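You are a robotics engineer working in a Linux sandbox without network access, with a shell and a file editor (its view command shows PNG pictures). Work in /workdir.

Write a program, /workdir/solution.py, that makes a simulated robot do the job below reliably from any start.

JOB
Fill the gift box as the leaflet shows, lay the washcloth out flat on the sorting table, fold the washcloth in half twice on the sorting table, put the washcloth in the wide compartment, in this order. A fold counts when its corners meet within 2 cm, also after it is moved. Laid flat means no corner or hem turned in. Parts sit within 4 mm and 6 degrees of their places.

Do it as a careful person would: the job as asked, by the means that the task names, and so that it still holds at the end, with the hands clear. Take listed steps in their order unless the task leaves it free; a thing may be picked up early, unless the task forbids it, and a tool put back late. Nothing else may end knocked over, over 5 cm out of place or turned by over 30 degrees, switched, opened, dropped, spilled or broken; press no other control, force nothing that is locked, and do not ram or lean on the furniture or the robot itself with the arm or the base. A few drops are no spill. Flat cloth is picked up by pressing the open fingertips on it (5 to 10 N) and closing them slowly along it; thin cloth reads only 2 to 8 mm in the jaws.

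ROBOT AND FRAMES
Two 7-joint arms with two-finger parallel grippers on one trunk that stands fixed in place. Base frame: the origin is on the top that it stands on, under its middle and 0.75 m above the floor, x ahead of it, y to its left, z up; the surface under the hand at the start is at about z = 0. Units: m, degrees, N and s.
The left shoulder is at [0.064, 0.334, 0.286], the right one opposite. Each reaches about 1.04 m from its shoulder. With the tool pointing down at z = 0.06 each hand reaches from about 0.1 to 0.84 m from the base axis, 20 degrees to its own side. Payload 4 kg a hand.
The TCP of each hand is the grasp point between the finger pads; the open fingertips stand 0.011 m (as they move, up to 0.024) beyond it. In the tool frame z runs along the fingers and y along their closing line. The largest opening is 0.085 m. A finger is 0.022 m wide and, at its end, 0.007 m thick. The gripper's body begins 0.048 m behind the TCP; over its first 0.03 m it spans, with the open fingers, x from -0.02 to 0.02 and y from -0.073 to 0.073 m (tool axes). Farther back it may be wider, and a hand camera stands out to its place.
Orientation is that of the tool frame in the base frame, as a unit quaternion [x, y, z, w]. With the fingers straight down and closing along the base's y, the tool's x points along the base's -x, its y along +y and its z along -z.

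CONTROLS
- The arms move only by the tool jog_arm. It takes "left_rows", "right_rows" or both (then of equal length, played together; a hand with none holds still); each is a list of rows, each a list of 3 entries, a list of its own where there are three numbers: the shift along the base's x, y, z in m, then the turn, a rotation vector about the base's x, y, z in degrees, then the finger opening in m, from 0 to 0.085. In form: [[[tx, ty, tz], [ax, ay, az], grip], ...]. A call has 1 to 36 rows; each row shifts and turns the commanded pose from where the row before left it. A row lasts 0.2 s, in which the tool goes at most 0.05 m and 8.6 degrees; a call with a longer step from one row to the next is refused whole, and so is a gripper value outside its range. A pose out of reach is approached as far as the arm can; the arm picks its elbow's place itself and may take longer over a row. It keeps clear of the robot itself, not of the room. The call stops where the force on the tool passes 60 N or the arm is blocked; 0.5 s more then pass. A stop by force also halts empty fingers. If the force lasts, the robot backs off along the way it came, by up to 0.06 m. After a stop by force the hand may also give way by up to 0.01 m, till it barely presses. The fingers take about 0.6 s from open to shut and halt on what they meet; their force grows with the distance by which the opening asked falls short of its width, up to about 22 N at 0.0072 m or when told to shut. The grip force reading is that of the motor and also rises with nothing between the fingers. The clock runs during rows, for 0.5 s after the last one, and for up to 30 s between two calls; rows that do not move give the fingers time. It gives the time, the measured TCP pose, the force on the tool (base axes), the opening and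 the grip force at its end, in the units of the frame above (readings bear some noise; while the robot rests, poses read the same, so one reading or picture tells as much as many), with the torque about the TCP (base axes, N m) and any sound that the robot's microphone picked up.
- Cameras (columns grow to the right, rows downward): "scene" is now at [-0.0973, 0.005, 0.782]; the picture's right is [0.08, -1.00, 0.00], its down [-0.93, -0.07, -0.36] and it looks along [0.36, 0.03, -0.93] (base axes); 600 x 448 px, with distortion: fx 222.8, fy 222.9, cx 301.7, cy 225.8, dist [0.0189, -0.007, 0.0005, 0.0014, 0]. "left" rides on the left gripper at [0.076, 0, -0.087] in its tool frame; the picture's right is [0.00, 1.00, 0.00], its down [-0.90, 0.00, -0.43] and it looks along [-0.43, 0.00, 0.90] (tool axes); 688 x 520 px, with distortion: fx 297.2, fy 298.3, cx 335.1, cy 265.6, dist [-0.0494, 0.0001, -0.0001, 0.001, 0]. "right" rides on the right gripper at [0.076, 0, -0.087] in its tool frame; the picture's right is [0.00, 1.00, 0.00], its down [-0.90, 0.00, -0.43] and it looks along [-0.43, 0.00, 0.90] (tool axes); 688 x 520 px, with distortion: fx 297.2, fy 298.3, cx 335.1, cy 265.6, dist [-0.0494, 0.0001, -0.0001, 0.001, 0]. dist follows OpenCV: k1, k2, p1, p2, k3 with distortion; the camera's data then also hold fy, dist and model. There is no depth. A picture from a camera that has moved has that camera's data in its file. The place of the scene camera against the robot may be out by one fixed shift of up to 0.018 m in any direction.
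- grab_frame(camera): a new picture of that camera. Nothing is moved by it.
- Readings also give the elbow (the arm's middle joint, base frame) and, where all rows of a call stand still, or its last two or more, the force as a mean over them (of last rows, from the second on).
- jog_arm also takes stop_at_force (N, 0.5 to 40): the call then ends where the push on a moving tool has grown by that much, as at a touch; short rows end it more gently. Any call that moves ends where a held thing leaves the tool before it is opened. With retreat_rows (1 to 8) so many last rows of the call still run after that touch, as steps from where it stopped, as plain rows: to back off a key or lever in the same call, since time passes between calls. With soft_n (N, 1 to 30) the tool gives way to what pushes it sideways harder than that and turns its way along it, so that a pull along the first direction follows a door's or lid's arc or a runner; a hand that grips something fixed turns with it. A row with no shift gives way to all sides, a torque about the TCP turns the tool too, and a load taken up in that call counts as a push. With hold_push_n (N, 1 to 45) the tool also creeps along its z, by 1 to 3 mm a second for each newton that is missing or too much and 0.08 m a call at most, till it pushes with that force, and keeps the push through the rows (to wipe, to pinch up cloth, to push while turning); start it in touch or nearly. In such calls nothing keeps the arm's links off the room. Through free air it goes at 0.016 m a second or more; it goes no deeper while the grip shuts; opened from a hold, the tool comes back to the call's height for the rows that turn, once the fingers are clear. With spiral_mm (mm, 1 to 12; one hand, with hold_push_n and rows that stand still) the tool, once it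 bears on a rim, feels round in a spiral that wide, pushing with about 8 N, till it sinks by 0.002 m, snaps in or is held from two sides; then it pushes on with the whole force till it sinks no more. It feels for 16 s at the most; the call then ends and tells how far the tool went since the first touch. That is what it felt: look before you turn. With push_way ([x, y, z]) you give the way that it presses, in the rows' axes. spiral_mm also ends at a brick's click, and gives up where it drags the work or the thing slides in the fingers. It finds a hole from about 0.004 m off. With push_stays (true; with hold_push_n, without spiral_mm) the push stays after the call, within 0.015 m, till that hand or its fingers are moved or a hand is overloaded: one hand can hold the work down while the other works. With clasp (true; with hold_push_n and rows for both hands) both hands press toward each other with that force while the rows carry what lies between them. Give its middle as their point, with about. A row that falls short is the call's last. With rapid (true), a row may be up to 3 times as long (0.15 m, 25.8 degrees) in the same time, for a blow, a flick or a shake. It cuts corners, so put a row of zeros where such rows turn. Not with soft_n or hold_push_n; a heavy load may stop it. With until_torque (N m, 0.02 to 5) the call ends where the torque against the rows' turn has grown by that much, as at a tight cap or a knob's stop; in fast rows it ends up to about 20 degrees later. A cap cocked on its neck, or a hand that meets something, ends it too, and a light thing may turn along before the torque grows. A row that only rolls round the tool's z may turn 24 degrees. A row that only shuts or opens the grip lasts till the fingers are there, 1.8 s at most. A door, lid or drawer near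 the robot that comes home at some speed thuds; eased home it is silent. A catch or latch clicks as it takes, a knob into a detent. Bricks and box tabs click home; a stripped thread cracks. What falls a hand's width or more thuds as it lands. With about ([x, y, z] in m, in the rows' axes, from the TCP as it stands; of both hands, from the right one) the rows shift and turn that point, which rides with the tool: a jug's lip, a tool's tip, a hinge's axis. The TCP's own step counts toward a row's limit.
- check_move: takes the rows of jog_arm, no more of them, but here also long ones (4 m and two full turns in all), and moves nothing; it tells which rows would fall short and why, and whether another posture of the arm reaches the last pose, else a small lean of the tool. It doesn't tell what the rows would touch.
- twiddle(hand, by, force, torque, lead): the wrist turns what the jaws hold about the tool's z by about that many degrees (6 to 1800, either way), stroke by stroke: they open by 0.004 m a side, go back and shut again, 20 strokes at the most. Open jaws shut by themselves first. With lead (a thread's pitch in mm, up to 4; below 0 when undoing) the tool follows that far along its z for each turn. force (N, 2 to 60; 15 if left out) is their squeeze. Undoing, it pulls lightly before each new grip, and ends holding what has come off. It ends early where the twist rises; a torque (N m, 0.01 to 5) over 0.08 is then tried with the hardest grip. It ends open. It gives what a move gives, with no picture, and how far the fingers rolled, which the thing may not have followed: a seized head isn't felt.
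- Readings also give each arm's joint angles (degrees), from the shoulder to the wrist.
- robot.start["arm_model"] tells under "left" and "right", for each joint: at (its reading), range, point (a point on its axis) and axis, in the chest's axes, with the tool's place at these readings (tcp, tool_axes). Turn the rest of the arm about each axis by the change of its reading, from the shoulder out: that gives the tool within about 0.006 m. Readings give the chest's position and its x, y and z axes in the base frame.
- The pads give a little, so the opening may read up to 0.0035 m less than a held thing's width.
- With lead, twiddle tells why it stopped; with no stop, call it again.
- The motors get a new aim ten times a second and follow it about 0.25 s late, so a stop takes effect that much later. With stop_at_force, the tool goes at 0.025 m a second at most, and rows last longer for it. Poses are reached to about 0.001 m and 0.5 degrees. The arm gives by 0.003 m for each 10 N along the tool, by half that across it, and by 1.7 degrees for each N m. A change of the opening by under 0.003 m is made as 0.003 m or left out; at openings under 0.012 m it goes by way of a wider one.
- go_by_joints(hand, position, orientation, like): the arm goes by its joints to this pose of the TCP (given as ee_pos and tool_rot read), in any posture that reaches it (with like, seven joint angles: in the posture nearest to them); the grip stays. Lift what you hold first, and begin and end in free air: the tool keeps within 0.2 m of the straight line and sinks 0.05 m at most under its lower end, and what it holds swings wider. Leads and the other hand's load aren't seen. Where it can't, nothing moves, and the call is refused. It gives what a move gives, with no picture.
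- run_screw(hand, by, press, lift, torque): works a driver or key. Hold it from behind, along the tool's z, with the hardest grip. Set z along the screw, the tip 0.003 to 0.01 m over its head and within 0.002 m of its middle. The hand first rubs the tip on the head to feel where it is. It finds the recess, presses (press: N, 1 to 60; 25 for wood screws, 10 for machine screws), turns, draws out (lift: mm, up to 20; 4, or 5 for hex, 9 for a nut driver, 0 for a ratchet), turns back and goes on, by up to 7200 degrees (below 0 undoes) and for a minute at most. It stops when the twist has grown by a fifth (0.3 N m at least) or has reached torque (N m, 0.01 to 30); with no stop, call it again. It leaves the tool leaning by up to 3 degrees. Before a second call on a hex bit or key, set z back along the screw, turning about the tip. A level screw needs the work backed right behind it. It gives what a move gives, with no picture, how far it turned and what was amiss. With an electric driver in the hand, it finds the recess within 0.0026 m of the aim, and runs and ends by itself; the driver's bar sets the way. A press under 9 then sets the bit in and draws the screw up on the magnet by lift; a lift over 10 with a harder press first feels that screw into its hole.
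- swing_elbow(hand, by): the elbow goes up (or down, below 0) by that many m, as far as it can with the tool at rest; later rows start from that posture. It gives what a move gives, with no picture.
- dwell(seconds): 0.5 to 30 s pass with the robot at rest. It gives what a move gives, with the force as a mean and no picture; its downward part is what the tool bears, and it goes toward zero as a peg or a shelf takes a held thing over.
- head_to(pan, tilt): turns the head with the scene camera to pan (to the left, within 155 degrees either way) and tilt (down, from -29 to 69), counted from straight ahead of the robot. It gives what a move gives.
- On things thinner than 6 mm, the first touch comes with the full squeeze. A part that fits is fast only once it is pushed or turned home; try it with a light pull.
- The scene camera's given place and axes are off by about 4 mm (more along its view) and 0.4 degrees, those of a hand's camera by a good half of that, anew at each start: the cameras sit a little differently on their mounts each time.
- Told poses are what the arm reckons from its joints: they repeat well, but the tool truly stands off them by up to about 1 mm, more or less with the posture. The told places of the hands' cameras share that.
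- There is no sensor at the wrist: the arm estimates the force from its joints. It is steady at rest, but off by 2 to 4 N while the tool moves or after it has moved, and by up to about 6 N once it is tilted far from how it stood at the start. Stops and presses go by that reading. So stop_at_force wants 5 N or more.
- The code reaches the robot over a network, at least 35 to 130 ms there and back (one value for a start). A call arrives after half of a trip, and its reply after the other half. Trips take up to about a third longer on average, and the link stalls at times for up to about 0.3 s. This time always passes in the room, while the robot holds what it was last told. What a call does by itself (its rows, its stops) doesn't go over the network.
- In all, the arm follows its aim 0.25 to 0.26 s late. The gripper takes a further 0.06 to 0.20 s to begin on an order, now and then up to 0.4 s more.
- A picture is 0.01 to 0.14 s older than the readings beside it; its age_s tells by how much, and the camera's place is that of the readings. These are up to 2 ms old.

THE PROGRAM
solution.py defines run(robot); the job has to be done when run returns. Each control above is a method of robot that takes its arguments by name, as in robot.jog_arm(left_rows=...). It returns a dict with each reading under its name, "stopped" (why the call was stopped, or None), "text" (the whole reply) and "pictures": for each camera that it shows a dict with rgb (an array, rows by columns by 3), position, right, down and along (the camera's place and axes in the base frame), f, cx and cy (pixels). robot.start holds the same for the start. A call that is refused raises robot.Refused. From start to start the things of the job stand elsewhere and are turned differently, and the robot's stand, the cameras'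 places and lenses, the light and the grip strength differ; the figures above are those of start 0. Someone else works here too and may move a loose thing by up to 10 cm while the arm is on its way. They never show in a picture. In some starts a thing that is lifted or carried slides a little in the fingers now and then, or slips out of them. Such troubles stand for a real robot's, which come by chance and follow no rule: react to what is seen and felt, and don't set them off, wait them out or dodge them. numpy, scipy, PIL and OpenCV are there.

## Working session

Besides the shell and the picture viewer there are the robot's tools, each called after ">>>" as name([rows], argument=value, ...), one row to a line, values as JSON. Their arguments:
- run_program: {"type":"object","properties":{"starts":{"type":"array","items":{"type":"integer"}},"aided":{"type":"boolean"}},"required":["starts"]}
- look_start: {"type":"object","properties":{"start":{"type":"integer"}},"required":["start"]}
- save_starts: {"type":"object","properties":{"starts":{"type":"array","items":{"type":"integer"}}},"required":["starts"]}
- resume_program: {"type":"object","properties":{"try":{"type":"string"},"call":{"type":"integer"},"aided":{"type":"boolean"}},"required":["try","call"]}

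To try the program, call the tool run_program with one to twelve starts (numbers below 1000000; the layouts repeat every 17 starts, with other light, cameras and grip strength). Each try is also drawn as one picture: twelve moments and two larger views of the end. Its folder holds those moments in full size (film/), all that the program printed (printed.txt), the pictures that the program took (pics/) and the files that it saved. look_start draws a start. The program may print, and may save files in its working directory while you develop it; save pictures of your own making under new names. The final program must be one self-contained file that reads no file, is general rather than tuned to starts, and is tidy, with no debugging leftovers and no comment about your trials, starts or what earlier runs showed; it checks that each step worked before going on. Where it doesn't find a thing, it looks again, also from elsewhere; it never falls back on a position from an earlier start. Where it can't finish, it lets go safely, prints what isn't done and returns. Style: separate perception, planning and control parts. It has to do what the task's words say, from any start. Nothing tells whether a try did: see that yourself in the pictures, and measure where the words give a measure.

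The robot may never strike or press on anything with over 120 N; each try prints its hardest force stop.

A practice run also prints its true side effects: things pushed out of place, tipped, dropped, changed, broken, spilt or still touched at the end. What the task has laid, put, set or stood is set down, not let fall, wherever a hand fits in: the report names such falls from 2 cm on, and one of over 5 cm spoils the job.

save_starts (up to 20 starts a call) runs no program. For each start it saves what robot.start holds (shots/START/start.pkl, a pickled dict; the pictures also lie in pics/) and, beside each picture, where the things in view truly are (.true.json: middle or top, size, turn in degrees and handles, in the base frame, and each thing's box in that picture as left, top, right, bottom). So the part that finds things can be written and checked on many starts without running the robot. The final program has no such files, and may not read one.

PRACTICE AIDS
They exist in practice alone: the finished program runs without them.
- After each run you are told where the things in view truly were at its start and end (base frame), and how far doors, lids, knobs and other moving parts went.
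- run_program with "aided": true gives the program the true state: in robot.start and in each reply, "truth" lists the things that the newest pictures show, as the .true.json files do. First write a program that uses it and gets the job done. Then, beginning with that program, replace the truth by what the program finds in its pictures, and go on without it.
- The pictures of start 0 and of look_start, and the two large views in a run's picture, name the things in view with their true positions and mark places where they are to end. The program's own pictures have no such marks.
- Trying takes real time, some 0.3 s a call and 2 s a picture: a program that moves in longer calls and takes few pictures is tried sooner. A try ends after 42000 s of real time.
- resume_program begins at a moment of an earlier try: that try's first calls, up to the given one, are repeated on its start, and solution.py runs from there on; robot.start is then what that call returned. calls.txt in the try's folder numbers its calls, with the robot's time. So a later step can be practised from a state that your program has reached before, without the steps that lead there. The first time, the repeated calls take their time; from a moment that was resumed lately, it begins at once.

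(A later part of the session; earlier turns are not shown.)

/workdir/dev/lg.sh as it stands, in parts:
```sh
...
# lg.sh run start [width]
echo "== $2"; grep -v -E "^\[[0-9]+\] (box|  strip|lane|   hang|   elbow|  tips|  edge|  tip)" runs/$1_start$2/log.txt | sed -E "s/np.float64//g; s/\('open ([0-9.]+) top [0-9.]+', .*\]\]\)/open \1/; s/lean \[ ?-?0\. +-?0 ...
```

View /workdir/tmp/m.jpg

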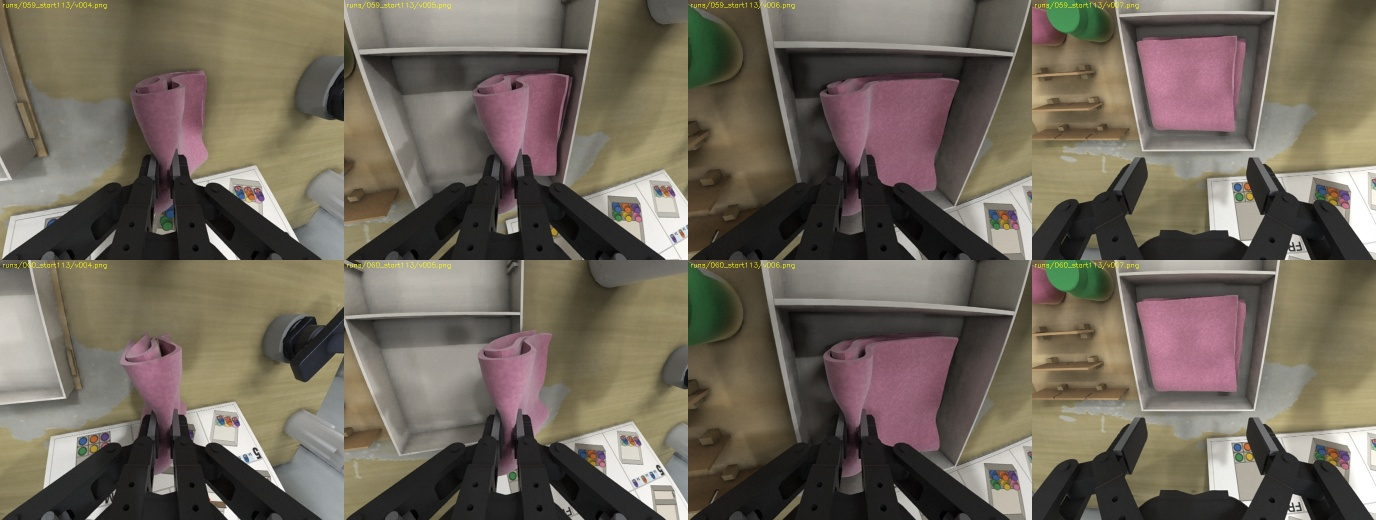

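```bash
cd /workdir && for s in 113 114 115 116 117 118 119 120; do echo -n "$s: "; grep -E "felt|starts over|flat True|flat False" runs/046_start$s/log.txt | sed -E "s/^\[[0-9]+\] +//; s/np.float64//g; s/felt 0\.([0-9]{3})[0-9] \{'left': \(?(-?[0-9]+)[^}]*\} (.).*/f\1@\2\3/; s/survey t [0-9.]+ area ([0-9.]+) flat (.).*/| \1\2/; s/Flattening starts over: (.{22}).*/<\1>/" | tr '\n' ' '; echo; done
```

```text
113: | 0.29F f246@138T f249@-41T | 1.02T 
114: | 0.26F f249@127T f255@-52T | 1.02T 
115: | 0.35F <the cloth slipped out > | 0.39F <the cloth slipped out > | 0.32F f231@138T f257@-41T | 1.00F f247@-41T | 1.02T Folding starts over: the far corners are out of reach | 1.02T Folding starts over: the far corners are out of reach | 1.02T Folding starts over: the far corners are out of reach 
116: | 0.30F <the cloth slipped out > | 0.29F <stopped in row 15 (lef> | 0.38F f210@129T f226@-50T | 0.55F f239@-50T | 0.95F f249@-50T | 1.02T 
117: | 0.29F <the cloth slipped out > | 0.28F Flattening starts over: no corner came free | 0.80F <stopped in row 11 (lef> | 0.35F f227@135T f241@-44T | 1.03T 
118: | 0.30F f242@131T f251@-48T | 1.01T 
119: | 0.29F <no corner of the cloth> | 0.45F <the left arm fell shor> | 0.57F <stopped in row 7 (left> | 0.58F f240@141T f228@-38T <the left arm fell shor> | 0.45F f270@-38T | 1.02T Folding starts over: the left arm fell short | 0.54F <the right arm fell sho> | 0.53F <the right arm fell sho> | 0.53F <the right arm fell sho> | 0.52F <the right arm fell sho> | 0.52F <the right arm fell sho> | 0.52F <the right arm fell sho> | 0.53F <the right arm fell sho> | 0.52F <the right arm fell sho> | 0.53F <the right arm fell sho> | 0.53F <the right arm fell sho> 
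120: | 0.35F <no side corner landed > | 0.59F f208@132T f225@-47T | 1.00T Folding starts over: stopped in row 9 (right hand): the held thing left the tool; the commanded pose is now the measured one | 0.77F <stopped in row 13 (lef> | 0.24F f214@132T f242@-47T | 0.98F f245@-47T | 0.98F f245@-47T | 0.97F f251@-47T | 0.98F <the cloth slipped out > | 0.27F <the cloth slipped out > | 0.23F <the cloth slipped out > | 0.31F <no side corner landed > | 0.48F f239@132T f230@-47T <stopped in row 19 (rig> 
```

```bash
cd /workdir && ls src dev tmp | head -100 && wc -l src/*.py && cat src/a_head.py src/b_geometry.py
```

```text
dev:
base0.py
build.py
crop.py
data.py
layouts.py
lg.sh
mk.sh
mock.py
mont.py
run_box.py
run_cloth.py
run_flat.py
sub.py
sweep.py

src:
a_head.py
b_geometry.py
c_control.py
d_view.py
e_shapes.py
f_parts.py
h_cloth_seen.py
j_room.py
k_box_plan.py
k_cloth_plan.py
n_worker.py
o_box_job.py
p_cloth_job.py
y_debug.py
z_main.py

tmp:
a.png
b.png
c.png
count
e.py
e1.py
e10.py
e11.py
e2.py
e3.py
e4.py
e5.py
e6.py
e7.py
e8.py
e9.py
ed.py
f1.py
f2.py
head.py
lib.py
m.jpg
m.png
m1.jpg
m2.jpg
mock
place.py
pre.py
r1.py
r2.py
r3.py
r4.py
t.py
t1.py
t2.py
t3.py
t4.py
t5.py
t6.py
    44 src/a_head.py
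   158 src/b_geometry.py
   156 src/c_control.py
   113 src/d_view.py
   151 src/e_shapes.py
   151 src/f_parts.py
   153 src/h_cloth_seen.py
   162 src/j_room.py
   137 src/k_box_plan.py
   253 src/k_cloth_plan.py
    85 src/n_worker.py
   198 src/o_box_job.py
   345 src/p_cloth_job.py
    78 src/y_debug.py
    19 src/z_main.py
  2203 total
"""Fill the gift box as its leaflet shows, then flatten, fold and pack the washcloth.

Parts: geometry, control (Arms), perception (views, box, parts, leaflet, cloth), planning
(Room and the plan_* functions) and the job itself. Units are metres, degrees and newtons.
"""
import copy
import itertools
import math
from contextlib import suppress
from dataclasses import dataclass, replace
from functools import cached_property, lru_cache

import cv2
import numpy as np
from scipy import ndimage
from scipy.optimize import least_squares, linear_sum_assignment
from scipy.spatial.transform import Rotation

HANDS = ("left", "right")
OTHER = {"left": "right", "right": "left"}

# The robot's own build.
SHOULDER = {"left": np.array([0.06, 0.33, 0.286]), "right": np.array([0.06, -0.33, 0.286])}
UPPER_ARM, FOREARM, WRIST_TO_TCP = 0.4208, 0.3143, 0.3095
POST_RADIUS = 0.046
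WIDE_OPEN = 0.085
CAMERA_OFFSET, CAMERA_HEIGHT = 0.076, 0.087

# The things of the job.
BOX_HALF = np.array([0.089, 0.1425])
BOX_FLOOR, BOX_RIM, BOX_WALL = 0.010, 0.056, 0.003
DIVIDER, WIDE_MIDDLE, NARROW_MIDDLE = -0.034, 0.0535, -0.0875
BOARD_TOP = 0.006
LONG_STRIP, SHORT_STRIP, STRIP_HEIGHT, STRIP_THICKNESS = 0.170, 0.102, 0.04, 0.003
HOLDER_FLOOR, SLOT_OFFSET = 0.008, 0.029
JAR_RADIUS, JAR_HEIGHT, LID_RADIUS = 0.0225, 0.067, 0.0185
LEAFLET_HALF_WIDTH, LEAFLET_DEPTH, LEAFLET_RIDGE, LEAFLET_HEIGHT = 0.21, 0.193, 0.157, 0.265
CLOTH_SIDE = 0.264


class Failed(Exception):
    """A step did not work out; the text says which."""


# ======================================================================================
# Geometry
# ======================================================================================

UP = np.array([0.0, 0.0, 1.0])


def unit(angle):
    """Level unit vector at a bearing."""
    return np.array([math.cos(math.radians(angle)), math.sin(math.radians(angle)), 0.0])


def bearing(vector):
    return math.degrees(math.atan2(vector[1], vector[0]))


def wrap(angle, period=360.0):
    return (angle + period / 2) % period - period / 2


def at_height(point, z):
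    return np.array([point[0], point[1], z])


def span(a, b):
    """Level distance between two points."""
    return math.hypot(a[0] - b[0], a[1] - b[1])


def crossing(a, along_a, b, along_b):
    """Where two level lines meet."""
    return a + along_a * np.cross(b - a, along_b)[2] / (np.cross(along_a, along_b)[2] or 1e-9)


@dataclass
class Frame:
    """A frame with u along its yaw, v to the left of that and z up.

    `lean` is a level vector: the way its z leans, as long as the angle.
    """
    origin: np.ndarray
    yaw: float
    lean: np.ndarray = (0.0, 0.0, 0.0)

    @property
    def tilt(self):
        return math.hypot(*self.lean)

    @property
    def axes(self):
        level = np.array([unit(self.yaw), unit(self.yaw + 90), UP])
        if not self.tilt:
            return level
        return Rotation.from_rotvec(np.cross(UP, self.lean), degrees=True).apply(level)

    def moved(self, shift, turn=0.0, pitch=0.0, roll=0.0):
        """Shifted along its own axes, turned, and leant toward its u and its v."""
        return Frame(self.to_base(shift), self.yaw + turn,
                     self.lean + pitch * unit(self.yaw) + roll * unit(self.yaw + 90))

    def carried(self, old, new):
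        """Where this frame gets to when what it stands on goes from `old` to `new`."""
        return Frame(new.to_base(old.to_local(self.origin)), self.yaw + new.yaw - old.yaw, self.lean)

    def at(self, u, v, z=0.0):
        return self.to_base(np.array([u, v, z]))

    def to_base(self, points):
        return self.origin + np.asarray(points) @ self.axes

    def to_local(self, points):
        return (np.asarray(points) - self.origin) @ self.axes.T


def finger_length(opening):
    """How far the fingertips stand beyond the TCP."""
    return 0.024 - 0.013 * (opening / WIDE_OPEN) ** 2


@dataclass
class Pose:
    """A hand that points down, turned by `yaw` and then leant, with its opening.

    The camera sits on the side opposite to `yaw` and the fingers close square to it.
    `lean` is a level vector: the way the fingers point, as long as their angle.
    """
    p: np.ndarray
    yaw: float
    lean: np.ndarray = (0.0, 0.0, 0.0)
    grip: float = 0.0

    @property
    def rot(self):
        tilt = Rotation.from_rotvec(np.cross(self.lean, UP), degrees=True)
        turn = Rotation.from_euler("z", self.yaw, degrees=True)
        return (tilt * turn).as_matrix() @ np.diag([-1.0, 1.0, -1.0])

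    @property
    def tip(self):
        return self.p + self.rot[:, 2] * finger_length(self.grip)

    @classmethod
    def from_tip(cls, tip, yaw, lean=(0.0, 0.0, 0.0), grip=0.0):
        pose = cls(np.asarray(tip, float), yaw, np.asarray(lean, float), grip)
        return pose.shifted(-pose.rot[:, 2] * finger_length(grip))

    @classmethod
    def from_rotation(cls, p, rot, near_yaw, grip):
        way = rot[:, 2]
        lean = unit(bearing(way)) * math.degrees(math.acos(np.clip(-way[2], -1, 1)))
        upright = Rotation.from_rotvec(np.cross(UP, lean), degrees=True).apply(rot[:, 0])
        return cls(np.array(p, float), near_yaw + wrap(bearing(-upright) - near_yaw), lean, grip)

    def shifted(self, by):
        return replace(self, p=self.p + by)

    def raised(self, by):
        return self.shifted(UP * by)

    def opened(self, grip):
        return replace(self, grip=grip)

    def blend(self, other, share):
        def mix(a, b):
            return (1 - share) * np.asarray(a) + share * np.asarray(b)
        return Pose(mix(self.p, other.p), float(mix(self.yaw, other.yaw)),
                    mix(self.lean, other.lean), other.grip)


def turn_between(a, b):
    return Rotation.from_matrix(b.rot @ a.rot.T).as_rotvec(degrees=True)


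def wrist_of(pose):
    return pose.p - WRIST_TO_TCP * pose.rot[:, 2]


def highest_elbow(hand, pose):
    arm = wrist_of(pose) - SHOULDER[hand]
    length = np.linalg.norm(arm)
    along = arm / length
    across = UP - along * along[2]
    part = min(UPPER_ARM, (length ** 2 + UPPER_ARM ** 2 - FOREARM ** 2) / (2 * length))
    return (SHOULDER[hand] + along * part
            + across / np.linalg.norm(across) * math.sqrt(UPPER_ARM ** 2 - part ** 2))


def wrist_bearing(hand, pose):
    """Bearing of the wrist from the shoulder; the yaw has one turn of travel from there."""
    return bearing(wrist_of(pose) - SHOULDER[hand])


def wound(hand, pose):
    """The same pose with its yaw counted within the travel of the last joint."""
    start = wrist_bearing(hand, pose)
    return replace(pose, yaw=start + (pose.yaw - start) % 360)
```

```bash
cd /workdir && cat src/c_control.py src/n_worker.py
```

```text
# ======================================================================================
# Control
# ======================================================================================

class Stopped(Failed):
    """A move ended before its goal."""


class Arms:
    """Moves the hands through poses and keeps the latest readings."""

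    ROWS_PER_CALL = 36
    TURN_PER_ROW = 8.0
    ARRIVED = 0.02

    def __init__(self, robot):
        self.robot = robot
        self.reading = robot.start
        self.mount = {camera: np.zeros(6) for camera in (*HANDS, "scene")}
        self.cast = {camera: np.ones(3) for camera in (*HANDS, "scene")}
        self.grip = {hand: min(self.opening(hand), WIDE_OPEN) for hand in HANDS}
        self.yaw = dict.fromkeys(HANDS, 0.0)
        self.yaw = {hand: wound(hand, self.pose(hand)).yaw for hand in HANDS}
        self.aim = {hand: self.pose(hand) for hand in HANDS}

    def pose(self, hand):
        rot = Rotation.from_quat(self.reading[hand + "_tool_rot"]).as_matrix()
        return Pose.from_rotation(self.reading[hand + "_ee_pos"], rot, self.yaw[hand],
                                  self.grip[hand])

    def commanded(self, hand):
        """Where the next rows start: the last aim, unless the hand is plainly somewhere else."""
        aim, now = self.aim[hand], self.pose(hand)
        near = math.dist(aim.p, now.p) < 0.0012 and np.linalg.norm(turn_between(aim, now)) < 0.7
        return aim.opened(now.grip) if near else now

    def opening(self, hand):
        return self.reading[hand + "_opening"]

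    def force(self, hand):
        return np.array(self.reading[hand + "_ft_force"])

    def tips_apart(self):
        return np.linalg.norm(self.pose("left").tip - self.pose("right").tip)

    def look(self, camera):
        reply = self.robot.grab_frame(camera=camera)
        log_picture(self, camera, reply) #DBG
        return View(reply["pictures"][camera], self.cast[camera]).remounted(self.mount[camera])

    def wait(self, seconds):
        self.reading = self.robot.dwell(seconds=seconds)

    def _steps(self, paths, step):
        """Cut the hands' paths, played leg by leg together, into poses one row apart."""
        steps = {hand: [self.commanded(hand)] for hand in paths}
        for leg in zip(*paths.values()):
            starts = [poses[-1] for poses in steps.values()]
            count = max(math.ceil(max(
                np.linalg.norm(b.p - a.p) / step, 1e-6,
                math.hypot(abs(b.yaw - a.yaw) + 0.1 * np.linalg.norm(np.subtract(b.lean, a.lean)),
                           np.linalg.norm(np.subtract(b.lean, a.lean))) / self.TURN_PER_ROW))
                for a, b in zip(starts, leg))
            for poses, a, b in zip(steps.values(), starts, leg):
                poses += [a.blend(b, (k + 1) / count) for k in range(count)]
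        return steps

    @staticmethod
    def _rows(poses):
        return [[(b.p - a.p).tolist(), turn_between(a, b).tolist(), float(b.grip)]
                for a, b in zip(poses, poses[1:])]

    def _play(self, steps, **options):
        """One call. Returns why it ended early, or None."""
        rows = {hand + "_rows": self._rows(poses) for hand, poses in steps.items()}
        self.reading = self.robot.jog_arm(**rows, **options)
        trouble = self.reading["stopped"]
        for hand, poses in steps.items():
            now = self.pose(hand)
            nearest = min(poses[::-1], key=lambda q: np.linalg.norm(q.p - now.p)
                          + 0.002 * abs(wrap(q.yaw - now.yaw)))
            self.yaw[hand] = nearest.yaw
            self.aim[hand] = self.pose(hand) if trouble else poses[-1]
            self.grip[hand] = nearest.grip if trouble else poses[-1].grip
            slack = 0.3 if "out of reach" in self.reading["text"] else 1.0
            if not trouble and (np.linalg.norm(poses[-1].p - now.p) > self.ARRIVED * slack
                                or np.linalg.norm(turn_between(now, poses[-1])) > 12 * slack):
                trouble = f"the {hand} arm fell short"
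        log_jog(self, steps, trouble) #DBG
        return trouble

    def move(self, paths, step=0.045, **options):
        """Follow `paths` ({hand: [poses]}) at `step` metres a row; raises Stopped."""
        steps = self._steps(paths, step)
        for first in range(0, len(next(iter(steps.values()))) - 1, self.ROWS_PER_CALL):
            trouble = self._play({hand: poses[first:first + self.ROWS_PER_CALL + 1]
                                  for hand, poses in steps.items()}, **options)
            if trouble:
                raise Stopped(trouble)

    def go(self, hand, *poses, step=0.045, **options):
        self.move({hand: list(poses)}, step, **options)

    def probe(self, goals, force=5.0):
        """Creep toward `goals` ({hand: pose}); True if a hand met resistance on the way."""
        paths = {hand: [goal] for hand, goal in goals.items()}
        return bool(self._play(self._steps(paths, 0.02), stop_at_force=force))

    def creep(self, hand, poses, force, step=0.02):
        """Like probe, for one hand along several poses; short steps make the touch gentle."""
        try:
            self.move({hand: poses}, step, stop_at_force=force)
        except Stopped:
            return True
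        return False

    def trim(self, hand):
        """Make up for what the hand lags behind its aim, sideways and in yaw."""
        aim, now = self.commanded(hand), self.pose(hand)
        self.go(hand, replace(aim, p=aim.p + at_height(aim.p - now.p, 0), yaw=2 * aim.yaw - now.yaw))
        self.aim[hand] = aim
        print("   trim", np.round(ab((aim.p - now.p) * 1e3), 1), "%.2f" % (aim.yaw - now.yaw), "->", np.round(ab((aim.p - self.pose(hand).p) * 1e3), 1), "%.2f" % (aim.yaw - self.pose(hand).yaw)) #DBG

    def press(self, hand, poses, force):
        """Play `poses`, one to a row, while the hand bears on what is under it."""
        now = self.pose(hand)
        poses = [pose.shifted(now.p - poses[0].p) for pose in poses]
        rows = [[(b.tip - a.tip).tolist(), [0.0, 0.0, 0.0], float(b.grip)]
                for a, b in zip(poses[:1] * 2 + poses, poses[:1] + poses)]
        self.reading = self.robot.jog_arm(**{hand + "_rows": rows}, hold_push_n=force)
        self.grip[hand] = poses[-1].grip

    def raise_elbow(self, hand):
        """The elbow drifts over many moves, which would run the shoulder into its stop."""
        drift = math.dist(self.reading[hand + "_elbow"], highest_elbow(hand, self.pose(hand)))
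        if drift > 0.08:
            before = self.reading[hand + "_joint angles"] #DBG
            self.reading = self.robot.swing_elbow(hand=hand, by=0.3)
            print("   elbow", hand, "%.3f -> %.3f" % (drift, math.dist(self.reading[hand + "_elbow"], highest_elbow(hand, self.pose(hand)))), before, self.reading[hand + "_joint angles"], ab(self.pose(hand).p)) #DBG

    def set_grip(self, hand, opening):
        self.go(hand, self.commanded(hand).opened(opening))

    def can_follow(self, paths):
        """Ask the robot whether the paths are in reach and clear of its own body."""
        steps = self._steps(paths, 0.045)
        count = len(next(iter(steps.values()))) - 1
        picks = np.unique(np.linspace(0, count, min(count, 24) + 1).round().astype(int))
        rows = {hand + "_rows": self._rows([poses[k] for k in picks])
                for hand, poses in steps.items()}
        text = self.robot.check_move(**rows)["text"] #DBG
        if "every row is in reach" not in text: print("   check:", text[:260]) #DBG
        return "every row is in reach" in text #DBG
        return "every row is in reach" in self.robot.check_move(**rows)["text"]


# ======================================================================================
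# The job: getting to know the table
# ======================================================================================

class Worker:
    """What the steps of the job share: the arms, the room and the ways between places."""

    def __init__(self, arms, room):
        self.arms, self.room = arms, room

    def travel(self, hand, goal, step=0.045):
        """An arm that falls short gets a second go with its elbow raised."""
        with suppress(Stopped):
            return self.arms.go(hand, *plan_route(self.room, self.arms.pose(hand), goal), step=step)
        self.arms.raise_elbow(hand)
        self.arms.go(hand, *plan_route(self.room, self.arms.pose(hand), goal), step=step)

    def park(self, hand):
        if span(self.arms.pose(hand).p, PARKED[hand].p) > 0.02:
            self.travel(hand, PARKED[hand])
            self.arms.raise_elbow(hand)

    def look_from(self, hand, pose):
        self.travel(hand, pose)
        return self.arms.look(hand)

    def look_at(self, hand, target, height, yaws):
        return self.look_from(hand, plan_view(self.room, hand, np.asarray(target), height, yaws))

    def find_leaflet(self):
        """Look from high above, ahead of the robot first and then to the sides."""
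        for x, y in ((0.3, -0.13), (0.3, 0.05), (0.4, -0.25), (0.2, -0.1), (0.45, 0.1)):
            view = self.look_at("left", (x, y, 0), 0.5, (225, 180, 270))
            fit = spot_leaflet(view, (x, y))
            if fit:
                self.room.leaflet = fit.frame
                return
        raise Failed("the leaflet is not in sight")


class Survey(Worker):

    def rise(self):
        """Nothing is known of the table yet, so the hands first go straight up."""
        poses = {hand: self.arms.pose(hand) for hand in HANDS}
        with suppress(Stopped):
            self.arms.move({hand: [pose.raised(max(0.0, 0.36 - pose.p[2]))]
                            for hand, pose in poses.items()})

    def find_box(self):
        """Measure the box; its rim and floor also tell how the right camera sits and tints."""
        for x, y in ((0.38, -0.5), (0.3, -0.35), (0.5, -0.35), (0.25, -0.6), (0.5, -0.6)):
            overview = self.look_at("right", (x, y, 0), 0.45, (45, 90, 135))
            fit = spot_box(overview, (x, y))
            if fit:
                self.room.box = box = fit.frame
                views = [self.look_at("right", box.at(0.02, -0.05, BOX_RIM), height, [box.yaw + turn])
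                         for height, turn in ((0.2, 90), (0.17, 180), (0.2, 270))]
                fit = fit_box([overview] + views, box, mount_free=True)
            if fit:
                self.room.box, self.arms.mount["right"] = fit.frame, fit.mount
                self.arms.cast["right"] = white_of(views[0], fit.frame)
                print("box", ab(fit.frame.origin), fit.frame.yaw, fit.agreement, fit.mount) #DBG
                return
        raise Failed("the gift box is not in sight")

    def adjust_left_camera(self):
        box = self.room.box
        view = self.look_at("left", box.at(0, 0.03, BOX_RIM), 0.24, [box.yaw + 180, box.yaw + 270])
        fit = fit_box([view], box, NO_PLAY, mount_free=True)
        if fit:
            self.arms.mount["left"] = fit.mount
        self.arms.cast["left"] = white_of(view, box)

    def read_leaflet(self):
        for u, height in ((0.1, 0.27), (0.13, 0.23), (-0.1, 0.27), (0.0, 0.33)):
            leaflet = self.room.leaflet
            view = self.look_at("left", leaflet.at(u, 0, 0.04), height, [leaflet.yaw + 270])
            rows = read_plan(view, leaflet)
            if rows:
                return rows
            self.find_leaflet()
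        raise Failed("the leaflet's plan could not be read")
```

```bash
cd /workdir && cat src/h_cloth_seen.py src/j_room.py
```

```text
# ======================================================================================
# Perception: the washcloth
# ======================================================================================

PINK = 0.26


@dataclass
class Corner:
    """A convex corner of the cloth's outline."""
    point: np.ndarray
    inward: float
    angle: float
    blunt: float
    index: int

    @property
    def flaw(self):
        """0 for a crisp right angle, 1 and more for what is unlike the corner of a hem."""
        return max(abs(self.angle - 88) / 20, self.blunt / 0.006)


class Outline:
    """The cloth's rim on the table: evenly spaced points, anticlockwise."""

    SPACING = 0.002

    def __init__(self, points, seen):
        lengths = np.r_[0, np.cumsum(np.linalg.norm(np.diff(points, axis=0), axis=1))]
        along = np.arange(0, lengths[-1], self.SPACING)
        self.points = np.column_stack([np.interp(along, lengths, points[:, k]) for k in range(3)])
        self.seen = np.interp(along, lengths, seen.astype(float)) > 0.99
        moments = cv2.moments(self.points[:, :2].astype(np.float32) * 1000)
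        self.area = moments["m00"] / 1e6
        self.centre = np.array([moments["m10"], moments["m01"], 0]) / moments["m00"] / 1000

    @property
    def whole(self):
        return self.seen.mean() > 0.97

    def stretch(self, index, start, end):
        """Indices of the points from `start` to `end` metres along the rim from `index`."""
        steps = np.arange(round(start / self.SPACING), round(end / self.SPACING) + 1)
        return (index + steps) % len(self.points)

    def line(self, index, start, end):
        """Middle and direction of the rim over a stretch."""
        points = self.points[self.stretch(index, start, end)]
        way = np.linalg.svd(points - points.mean(0))[2][0]
        return points.mean(0), way * np.sign(way @ (points[-1] - points[0]))

    @cached_property
    def corners(self):
        reach = round(0.016 / self.SPACING)
        back = self.points - np.roll(self.points, reach, 0)
        ahead = np.roll(self.points, -reach, 0) - self.points
        turn = np.degrees(np.arctan2(np.cross(back, ahead)[:, 2], (back * ahead).sum(1)))
        peaks = (turn > 35) & (turn == ndimage.maximum_filter1d(turn, 2 * reach + 1, mode="wrap"))
        found = []
        for index in np.flatnonzero(peaks):
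            if not self.seen[self.stretch(index, -0.012, 0.012)].all():
                continue
            (a, into), (b, out) = self.line(index, -0.03, -0.005), self.line(index, 0.005, 0.03)
            angle = 180 - wrap(bearing(out) - bearing(into)) % 360
            if not 15 < angle < 150:
                continue
            apex = crossing(a, into, b, out)
            inward = out - into
            near = self.points[self.stretch(index, -0.012, 0.012)]
            blunt = max(0.0, ((near - apex) @ unit(bearing(inward))).min())
            point = apex + unit(bearing(inward)) * max(0.0, blunt - 0.0015)
            found.append(Corner(point, bearing(inward), angle, blunt, int(index)))
        return found

    def corner_near(self, point, within):
        near = [corner for corner in self.corners if span(corner.point, point) < within]
        return min(near, key=lambda corner: span(corner.point, point), default=None)

    def squared(self, corner):
        """Where the corner would lie without its curl: where its two hems meet."""
        if not self.seen[self.stretch(corner.index, -0.06, 0.06)].all():
            return corner.point
        apex = crossing(*self.line(corner.index, -0.06, -0.025), *self.line(corner.index, 0.025, 0.06))
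        return apex if span(apex, corner.point) < 0.012 else corner.point

    def rectangle(self):
        """Frame and sides of the tightest rectangle around the rim."""
        centre, sides, yaw = cv2.minAreaRect(self.points[:, :2].astype(np.float32) * 1000)
        return Frame(at_height(centre, 0) / 1000, yaw), np.array(sides) / 1000


def find_cloth(view, room, z=0.004, on_hand=True):
    """Outline of the largest pink patch on the table outside the box, or None."""
    bright = cv2.blur(view.rgb.max(2), (3, 3)) > 0.22 * np.median(view.rgb)
    free = view.past_fingers if on_hand else np.ones_like(bright)
    pink = (view.magenta > PINK) & (view.log_rgb[..., 0] > view.log_rgb[..., 2] - 0.05)
    mask = cv2.morphologyEx((pink & bright & free).astype(np.uint8), cv2.MORPH_OPEN, np.ones((2, 2)))
    mask = np.roll(mask, (-1, -1), (0, 1)) | mask & pink
    open_view = cv2.erode((free & bright).astype(np.uint8), np.ones((7, 7)), borderValue=0)
    best = None
    for contour in cv2.findContours(mask, cv2.RETR_EXTERNAL, cv2.CHAIN_APPROX_NONE)[0]:
        pixels = contour[::-1 if cv2.contourArea(contour, True) > 0 else 1, 0]
        if cv2.contourArea(contour) < 150 or (view.rays(pixels)[:, 2] > -0.2).any():
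            continue
        smooth = ndimage.gaussian_filter1d(pixels.astype(float), 1.0, axis=0, mode="wrap")
        outline = Outline(view.on_level(smooth, z), open_view[pixels[:, 1], pixels[:, 0]] > 0)
        if (outline.area > 0.0012 and not room.over_box(outline.centre)
                and (best is None or outline.area > best.area)):
            best = outline
    return best


def flat_corners(outline):
    """The four corners, anticlockwise, if the outline is that of the whole cloth lying flat."""
    corners = sorted((corner for corner in outline.corners if corner.flaw < 1.3),
                     key=lambda corner: -span(corner.point, outline.centre))[:4]
    corners.sort(key=lambda corner: corner.index)
    if len(corners) < 4 or outline.area < 0.93 * CLOTH_SIDE ** 2:
        return None
    sides = [span(a.point, b.point) for a, b in zip(corners, corners[1:] + corners[:1])]
    return corners if min(sides) > CLOTH_SIDE - 0.018 else None


def cloth_frame(outline, near_yaw):
    """Frame and sides of the rectangle around the cloth, with its u near `near_yaw`."""
    frame, sides = outline.rectangle()
    yaw = near_yaw + wrap(frame.yaw - near_yaw, 90)
    return Frame(frame.origin, yaw), sides if abs(wrap(yaw - frame.yaw, 180)) < 45 else sides[::-1]


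def open_side(outline, near_yaw):
    """Frame along the side of a folded cloth that faces the robot, from the middle of that side."""
    frame, sides = cloth_frame(outline, near_yaw)
    ends = [outline.corner_near(frame.to_base([*(sides * [side, -1] / 2), 0]), 0.035)
            for side in (-1, 1)]
    if None in ends:
        raise Failed("the folded cloth has no square corners")
    return Frame(at_height((ends[0].point + ends[1].point) / 2, 0),
                 bearing(ends[1].point - ends[0].point))


def free_hems(outline):
    """Pairs of crisp corners, in anticlockwise order, with a whole straight hem between them."""
    crisp = [corner for corner in outline.corners if corner.flaw < 1]
    pairs = []
    for a, b in zip(crisp, crisp[1:] + crisp[:1]):
        length = span(a.point, b.point)
        along_rim = (b.index - a.index) % len(outline.points) * outline.SPACING
        if abs(length - CLOTH_SIDE) < 0.025 and along_rim < 1.12 * length:
            pairs.append((a, b))
    return pairs


# ======================================================================================
# Planning: room and reach
# ======================================================================================

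PARKED = {"left": Pose(np.array([0.42, 0.12, 0.38]), 150.0, np.zeros(3), WIDE_OPEN),
          "right": Pose(np.array([0.25, -0.7, 0.28]), 135.0, np.zeros(3), WIDE_OPEN)}


@lru_cache
def hand_hull(opening):
    """Points on the outside of the gripper, its camera and the wrist, in the tool frame."""
    tip, half = finger_length(opening), opening / 2
    edge = np.array([[0.011, half + 0.007, tip], [0.011, half + 0.012, tip - 0.036],
                     [0.02, half + 0.029, tip - 0.041], [0.02, 0.063 + half / 4, -0.055],
                     [0.02, 0.063 + half / 4, -0.065], [0.03, 0.045, -0.085]])
    finger = np.concatenate([np.linspace(a, b, count, endpoint=False)
                             for a, b, count in zip(edge, edge[1:], (8, 4, 4, 2, 4))] + [edge[-1:]])
    fingers = [finger * [x, y, 1] for x in (-1, -0.33, 0.33, 1) for y in (-1, 1)]
    blocks = [list(itertools.product(*sides)) for sides in (
        ((0.064, 0.098), (-0.016, 0.016), (-0.113, -0.08)),
        ((-0.056, -0.028), (-0.02, 0.02), (-0.117, -0.08)),
        ((0.078,), (-0.046, 0, 0.046), (-0.166, -0.14)))]
    wrist = [unit(angle) * POST_RADIUS + UP * z for angle in range(0, 360, 45)
             for z in np.arange(-0.31, -0.09, 0.035)]
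    return np.concatenate(fingers + blocks + [wrist])


def block_distance(points, low, high):
    beyond = np.maximum(np.subtract(low, points), np.subtract(points, high))
    return np.linalg.norm(np.maximum(beyond, 0), axis=-1) + np.minimum(beyond.max(-1), 0)


def post_distance(points, foot, radius, height):
    aside = np.linalg.norm(points[..., :2] - np.asarray(foot)[:2], axis=-1) - radius
    return np.maximum(aside, points[..., 2] - height)


class Room:
    """What the hands and the cloth have to keep clear of."""

    def __init__(self):
        self.leaflet = None
        self.box = None
        self.jars = {}
        self.partitions = []

    def move_box(self, box):
        """The jars share the board with the box."""
        self.jars = {colour: lid.carried(self.box, box) for colour, lid in self.jars.items()}
        self.box = box

    def note_packed(self, part):
        top = part.goal(self.box)
        if part.colour:
            self.jars[part.colour] = top
        else:
            ends = [top.at(side * part.length / 2, 0) for side in (-1, 1)]
            self.partitions.append(tuple(self.box.to_local(ends)))

    def over_box(self, point):
        return self.box is not None and (abs(self.box.to_local(point)[:2]) < BOX_HALF).all()

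    @staticmethod
    def to_robot(points, reserve):
        mast = np.minimum(post_distance(points, (0, 0), POST_RADIUS, 0.06),
                          block_distance(points, (-0.1, -0.028, 0.05), (0.066, 0.028, 0.1)))
        pole = block_distance(points, (-0.12, -0.025, 0.1), (0.015, 0.025, 0.6))
        return np.minimum.reduce([mast, pole] + [
            post_distance(points, SHOULDER[hand], POST_RADIUS, 0.33) - reserve for hand in HANDS])

    def to_leaflet(self, points):
        u, v, z = np.moveaxis(self.leaflet.to_local(points), -1, 0)
        front = (z * LEAFLET_RIDGE - v * LEAFLET_HEIGHT) / math.hypot(LEAFLET_RIDGE, LEAFLET_HEIGHT)
        faces = np.maximum.reduce([front, v - LEAFLET_DEPTH, z - LEAFLET_HEIGHT])
        side = abs(u) - LEAFLET_HALF_WIDTH
        return np.where((side > 0) & (faces > 0), np.hypot(side, faces), np.maximum(side, faces))

    def to_box(self, points):
        local = self.box.to_local(points)
        return np.minimum(
            block_distance(local, (*-BOX_HALF, -1), (*BOX_HALF, BOX_RIM)),
            block_distance(local, (*(-BOX_HALF - 0.012), -1), (*(BOX_HALF + 0.012), 0.02)))

    def to_walls(self, points):
        """Distance to the open box: its floor, its walls and the strips that are in it."""
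        local = self.box.to_local(points)
        ends = [(start, end) for start, end, _ in box_walls()] + self.partitions
        return np.minimum.reduce([local[..., 2] - BOX_FLOOR] + [
            block_distance(local, np.minimum(start, end) - [0.002, 0.002, 1],
                           np.maximum(start, end) + [0.002, 0.002, 0]) for start, end in ends])

    def distance(self, points, reserve=0.0, inside=False):
        points = np.asarray(points)
        distances = [self.to_robot(points, reserve)]
        if self.leaflet:
            distances.append(self.to_leaflet(points))
        if self.box:
            distances.append(self.to_walls(points) if inside else self.to_box(points))
        for lid in self.jars.values():
            local = lid.to_local(points)
            distances += [np.maximum(post_distance(local, (0, 0), radius, top), -JAR_HEIGHT - local[..., 2])
                          for radius, top in ((LID_RADIUS + 0.001, 0.0), (JAR_RADIUS, -0.016))]
        return np.minimum.reduce(distances)

    def clearance(self, *poses, inside=False):
        """Least room around the hand; the robot keeps a reserve of its own from its posts."""
        hulls = [pose.p + hand_hull(pose.grip) @ pose.rot.T for pose in poses]
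        return self.distance(np.concatenate(hulls), 0.013, inside).min()


def in_reach(hand, pose):
    """Whether the arm, elbow up, can take the pose with the yaw as it is counted."""
    wrist = wrist_of(pose)
    if not 0.252 < math.dist(wrist, SHOULDER[hand]) < UPPER_ARM + FOREARM - 0.008:
        return False
    forearm = (wrist - highest_elbow(hand, pose)) / FOREARM
    bend = math.degrees(math.acos(np.clip(forearm @ pose.rot[:, 2], -1, 1)))
    return bend < 114 and 10 < pose.yaw - wrist_bearing(hand, pose) < 350


def leans(most, step=5):
    """Level lean vectors up to `most` degrees, the smallest first."""
    return [np.zeros(3)] + [unit(way) * size for size in range(step, most + 1, step)
                            for way in range(0, 360, 30)]


def plan_pose(room, hand, tip, yaw, lean=(0, 0, 0), grips=(0.0,), margin=0.008, most=40):
    """The pose nearest to the wanted lean that has its fingertips at `tip`, or None."""
    for extra in leans(most):
        poses = [Pose.from_tip(tip, yaw, extra + lean, grip) for grip in grips]
        if in_reach(hand, poses[0]) and room.clearance(*poses) > margin:
            return poses[0]
    return None


def plan_view(room, hand, target, height, yaws):
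    """An open hand whose camera is `height` above `target`, with it in the free part of the picture."""
    for extra in leans(30):
        for yaw in yaws:
            pose = Pose(np.zeros(3), yaw, extra, WIDE_OPEN)
            camera = pose.rot @ [CAMERA_OFFSET, 0, -CAMERA_HEIGHT]
            sight = pose.rot @ [-0.14, 0, 1]
            pose = wound(hand, pose.shifted(target - camera - sight * height))
            if in_reach(hand, pose) and room.clearance(pose) > 0.025:
                return pose
    raise Failed("no place to look from")


def plan_route(room, start, goal, lowest=0.09):
    """Poses that lead from `start` to `goal` over whatever stands between."""
    def clear(a, b):
        return room.clearance(*(a.blend(b, share) for share in np.linspace(0, 1, 13)))

    need = min(0.025, room.clearance(start) - 0.003, room.clearance(goal) - 0.003)
    for height in np.arange(lowest, 0.4, 0.04):
        up = start.raised(max(0.0, height - start.p[2]))
        over = goal.raised(max(0.0, height - goal.p[2]))
        if clear(up, over) > need:
            break
    return [pose for pose, end in ((up, start), (over, goal)) if pose.p[2] > end.p[2]] + [goal]
```

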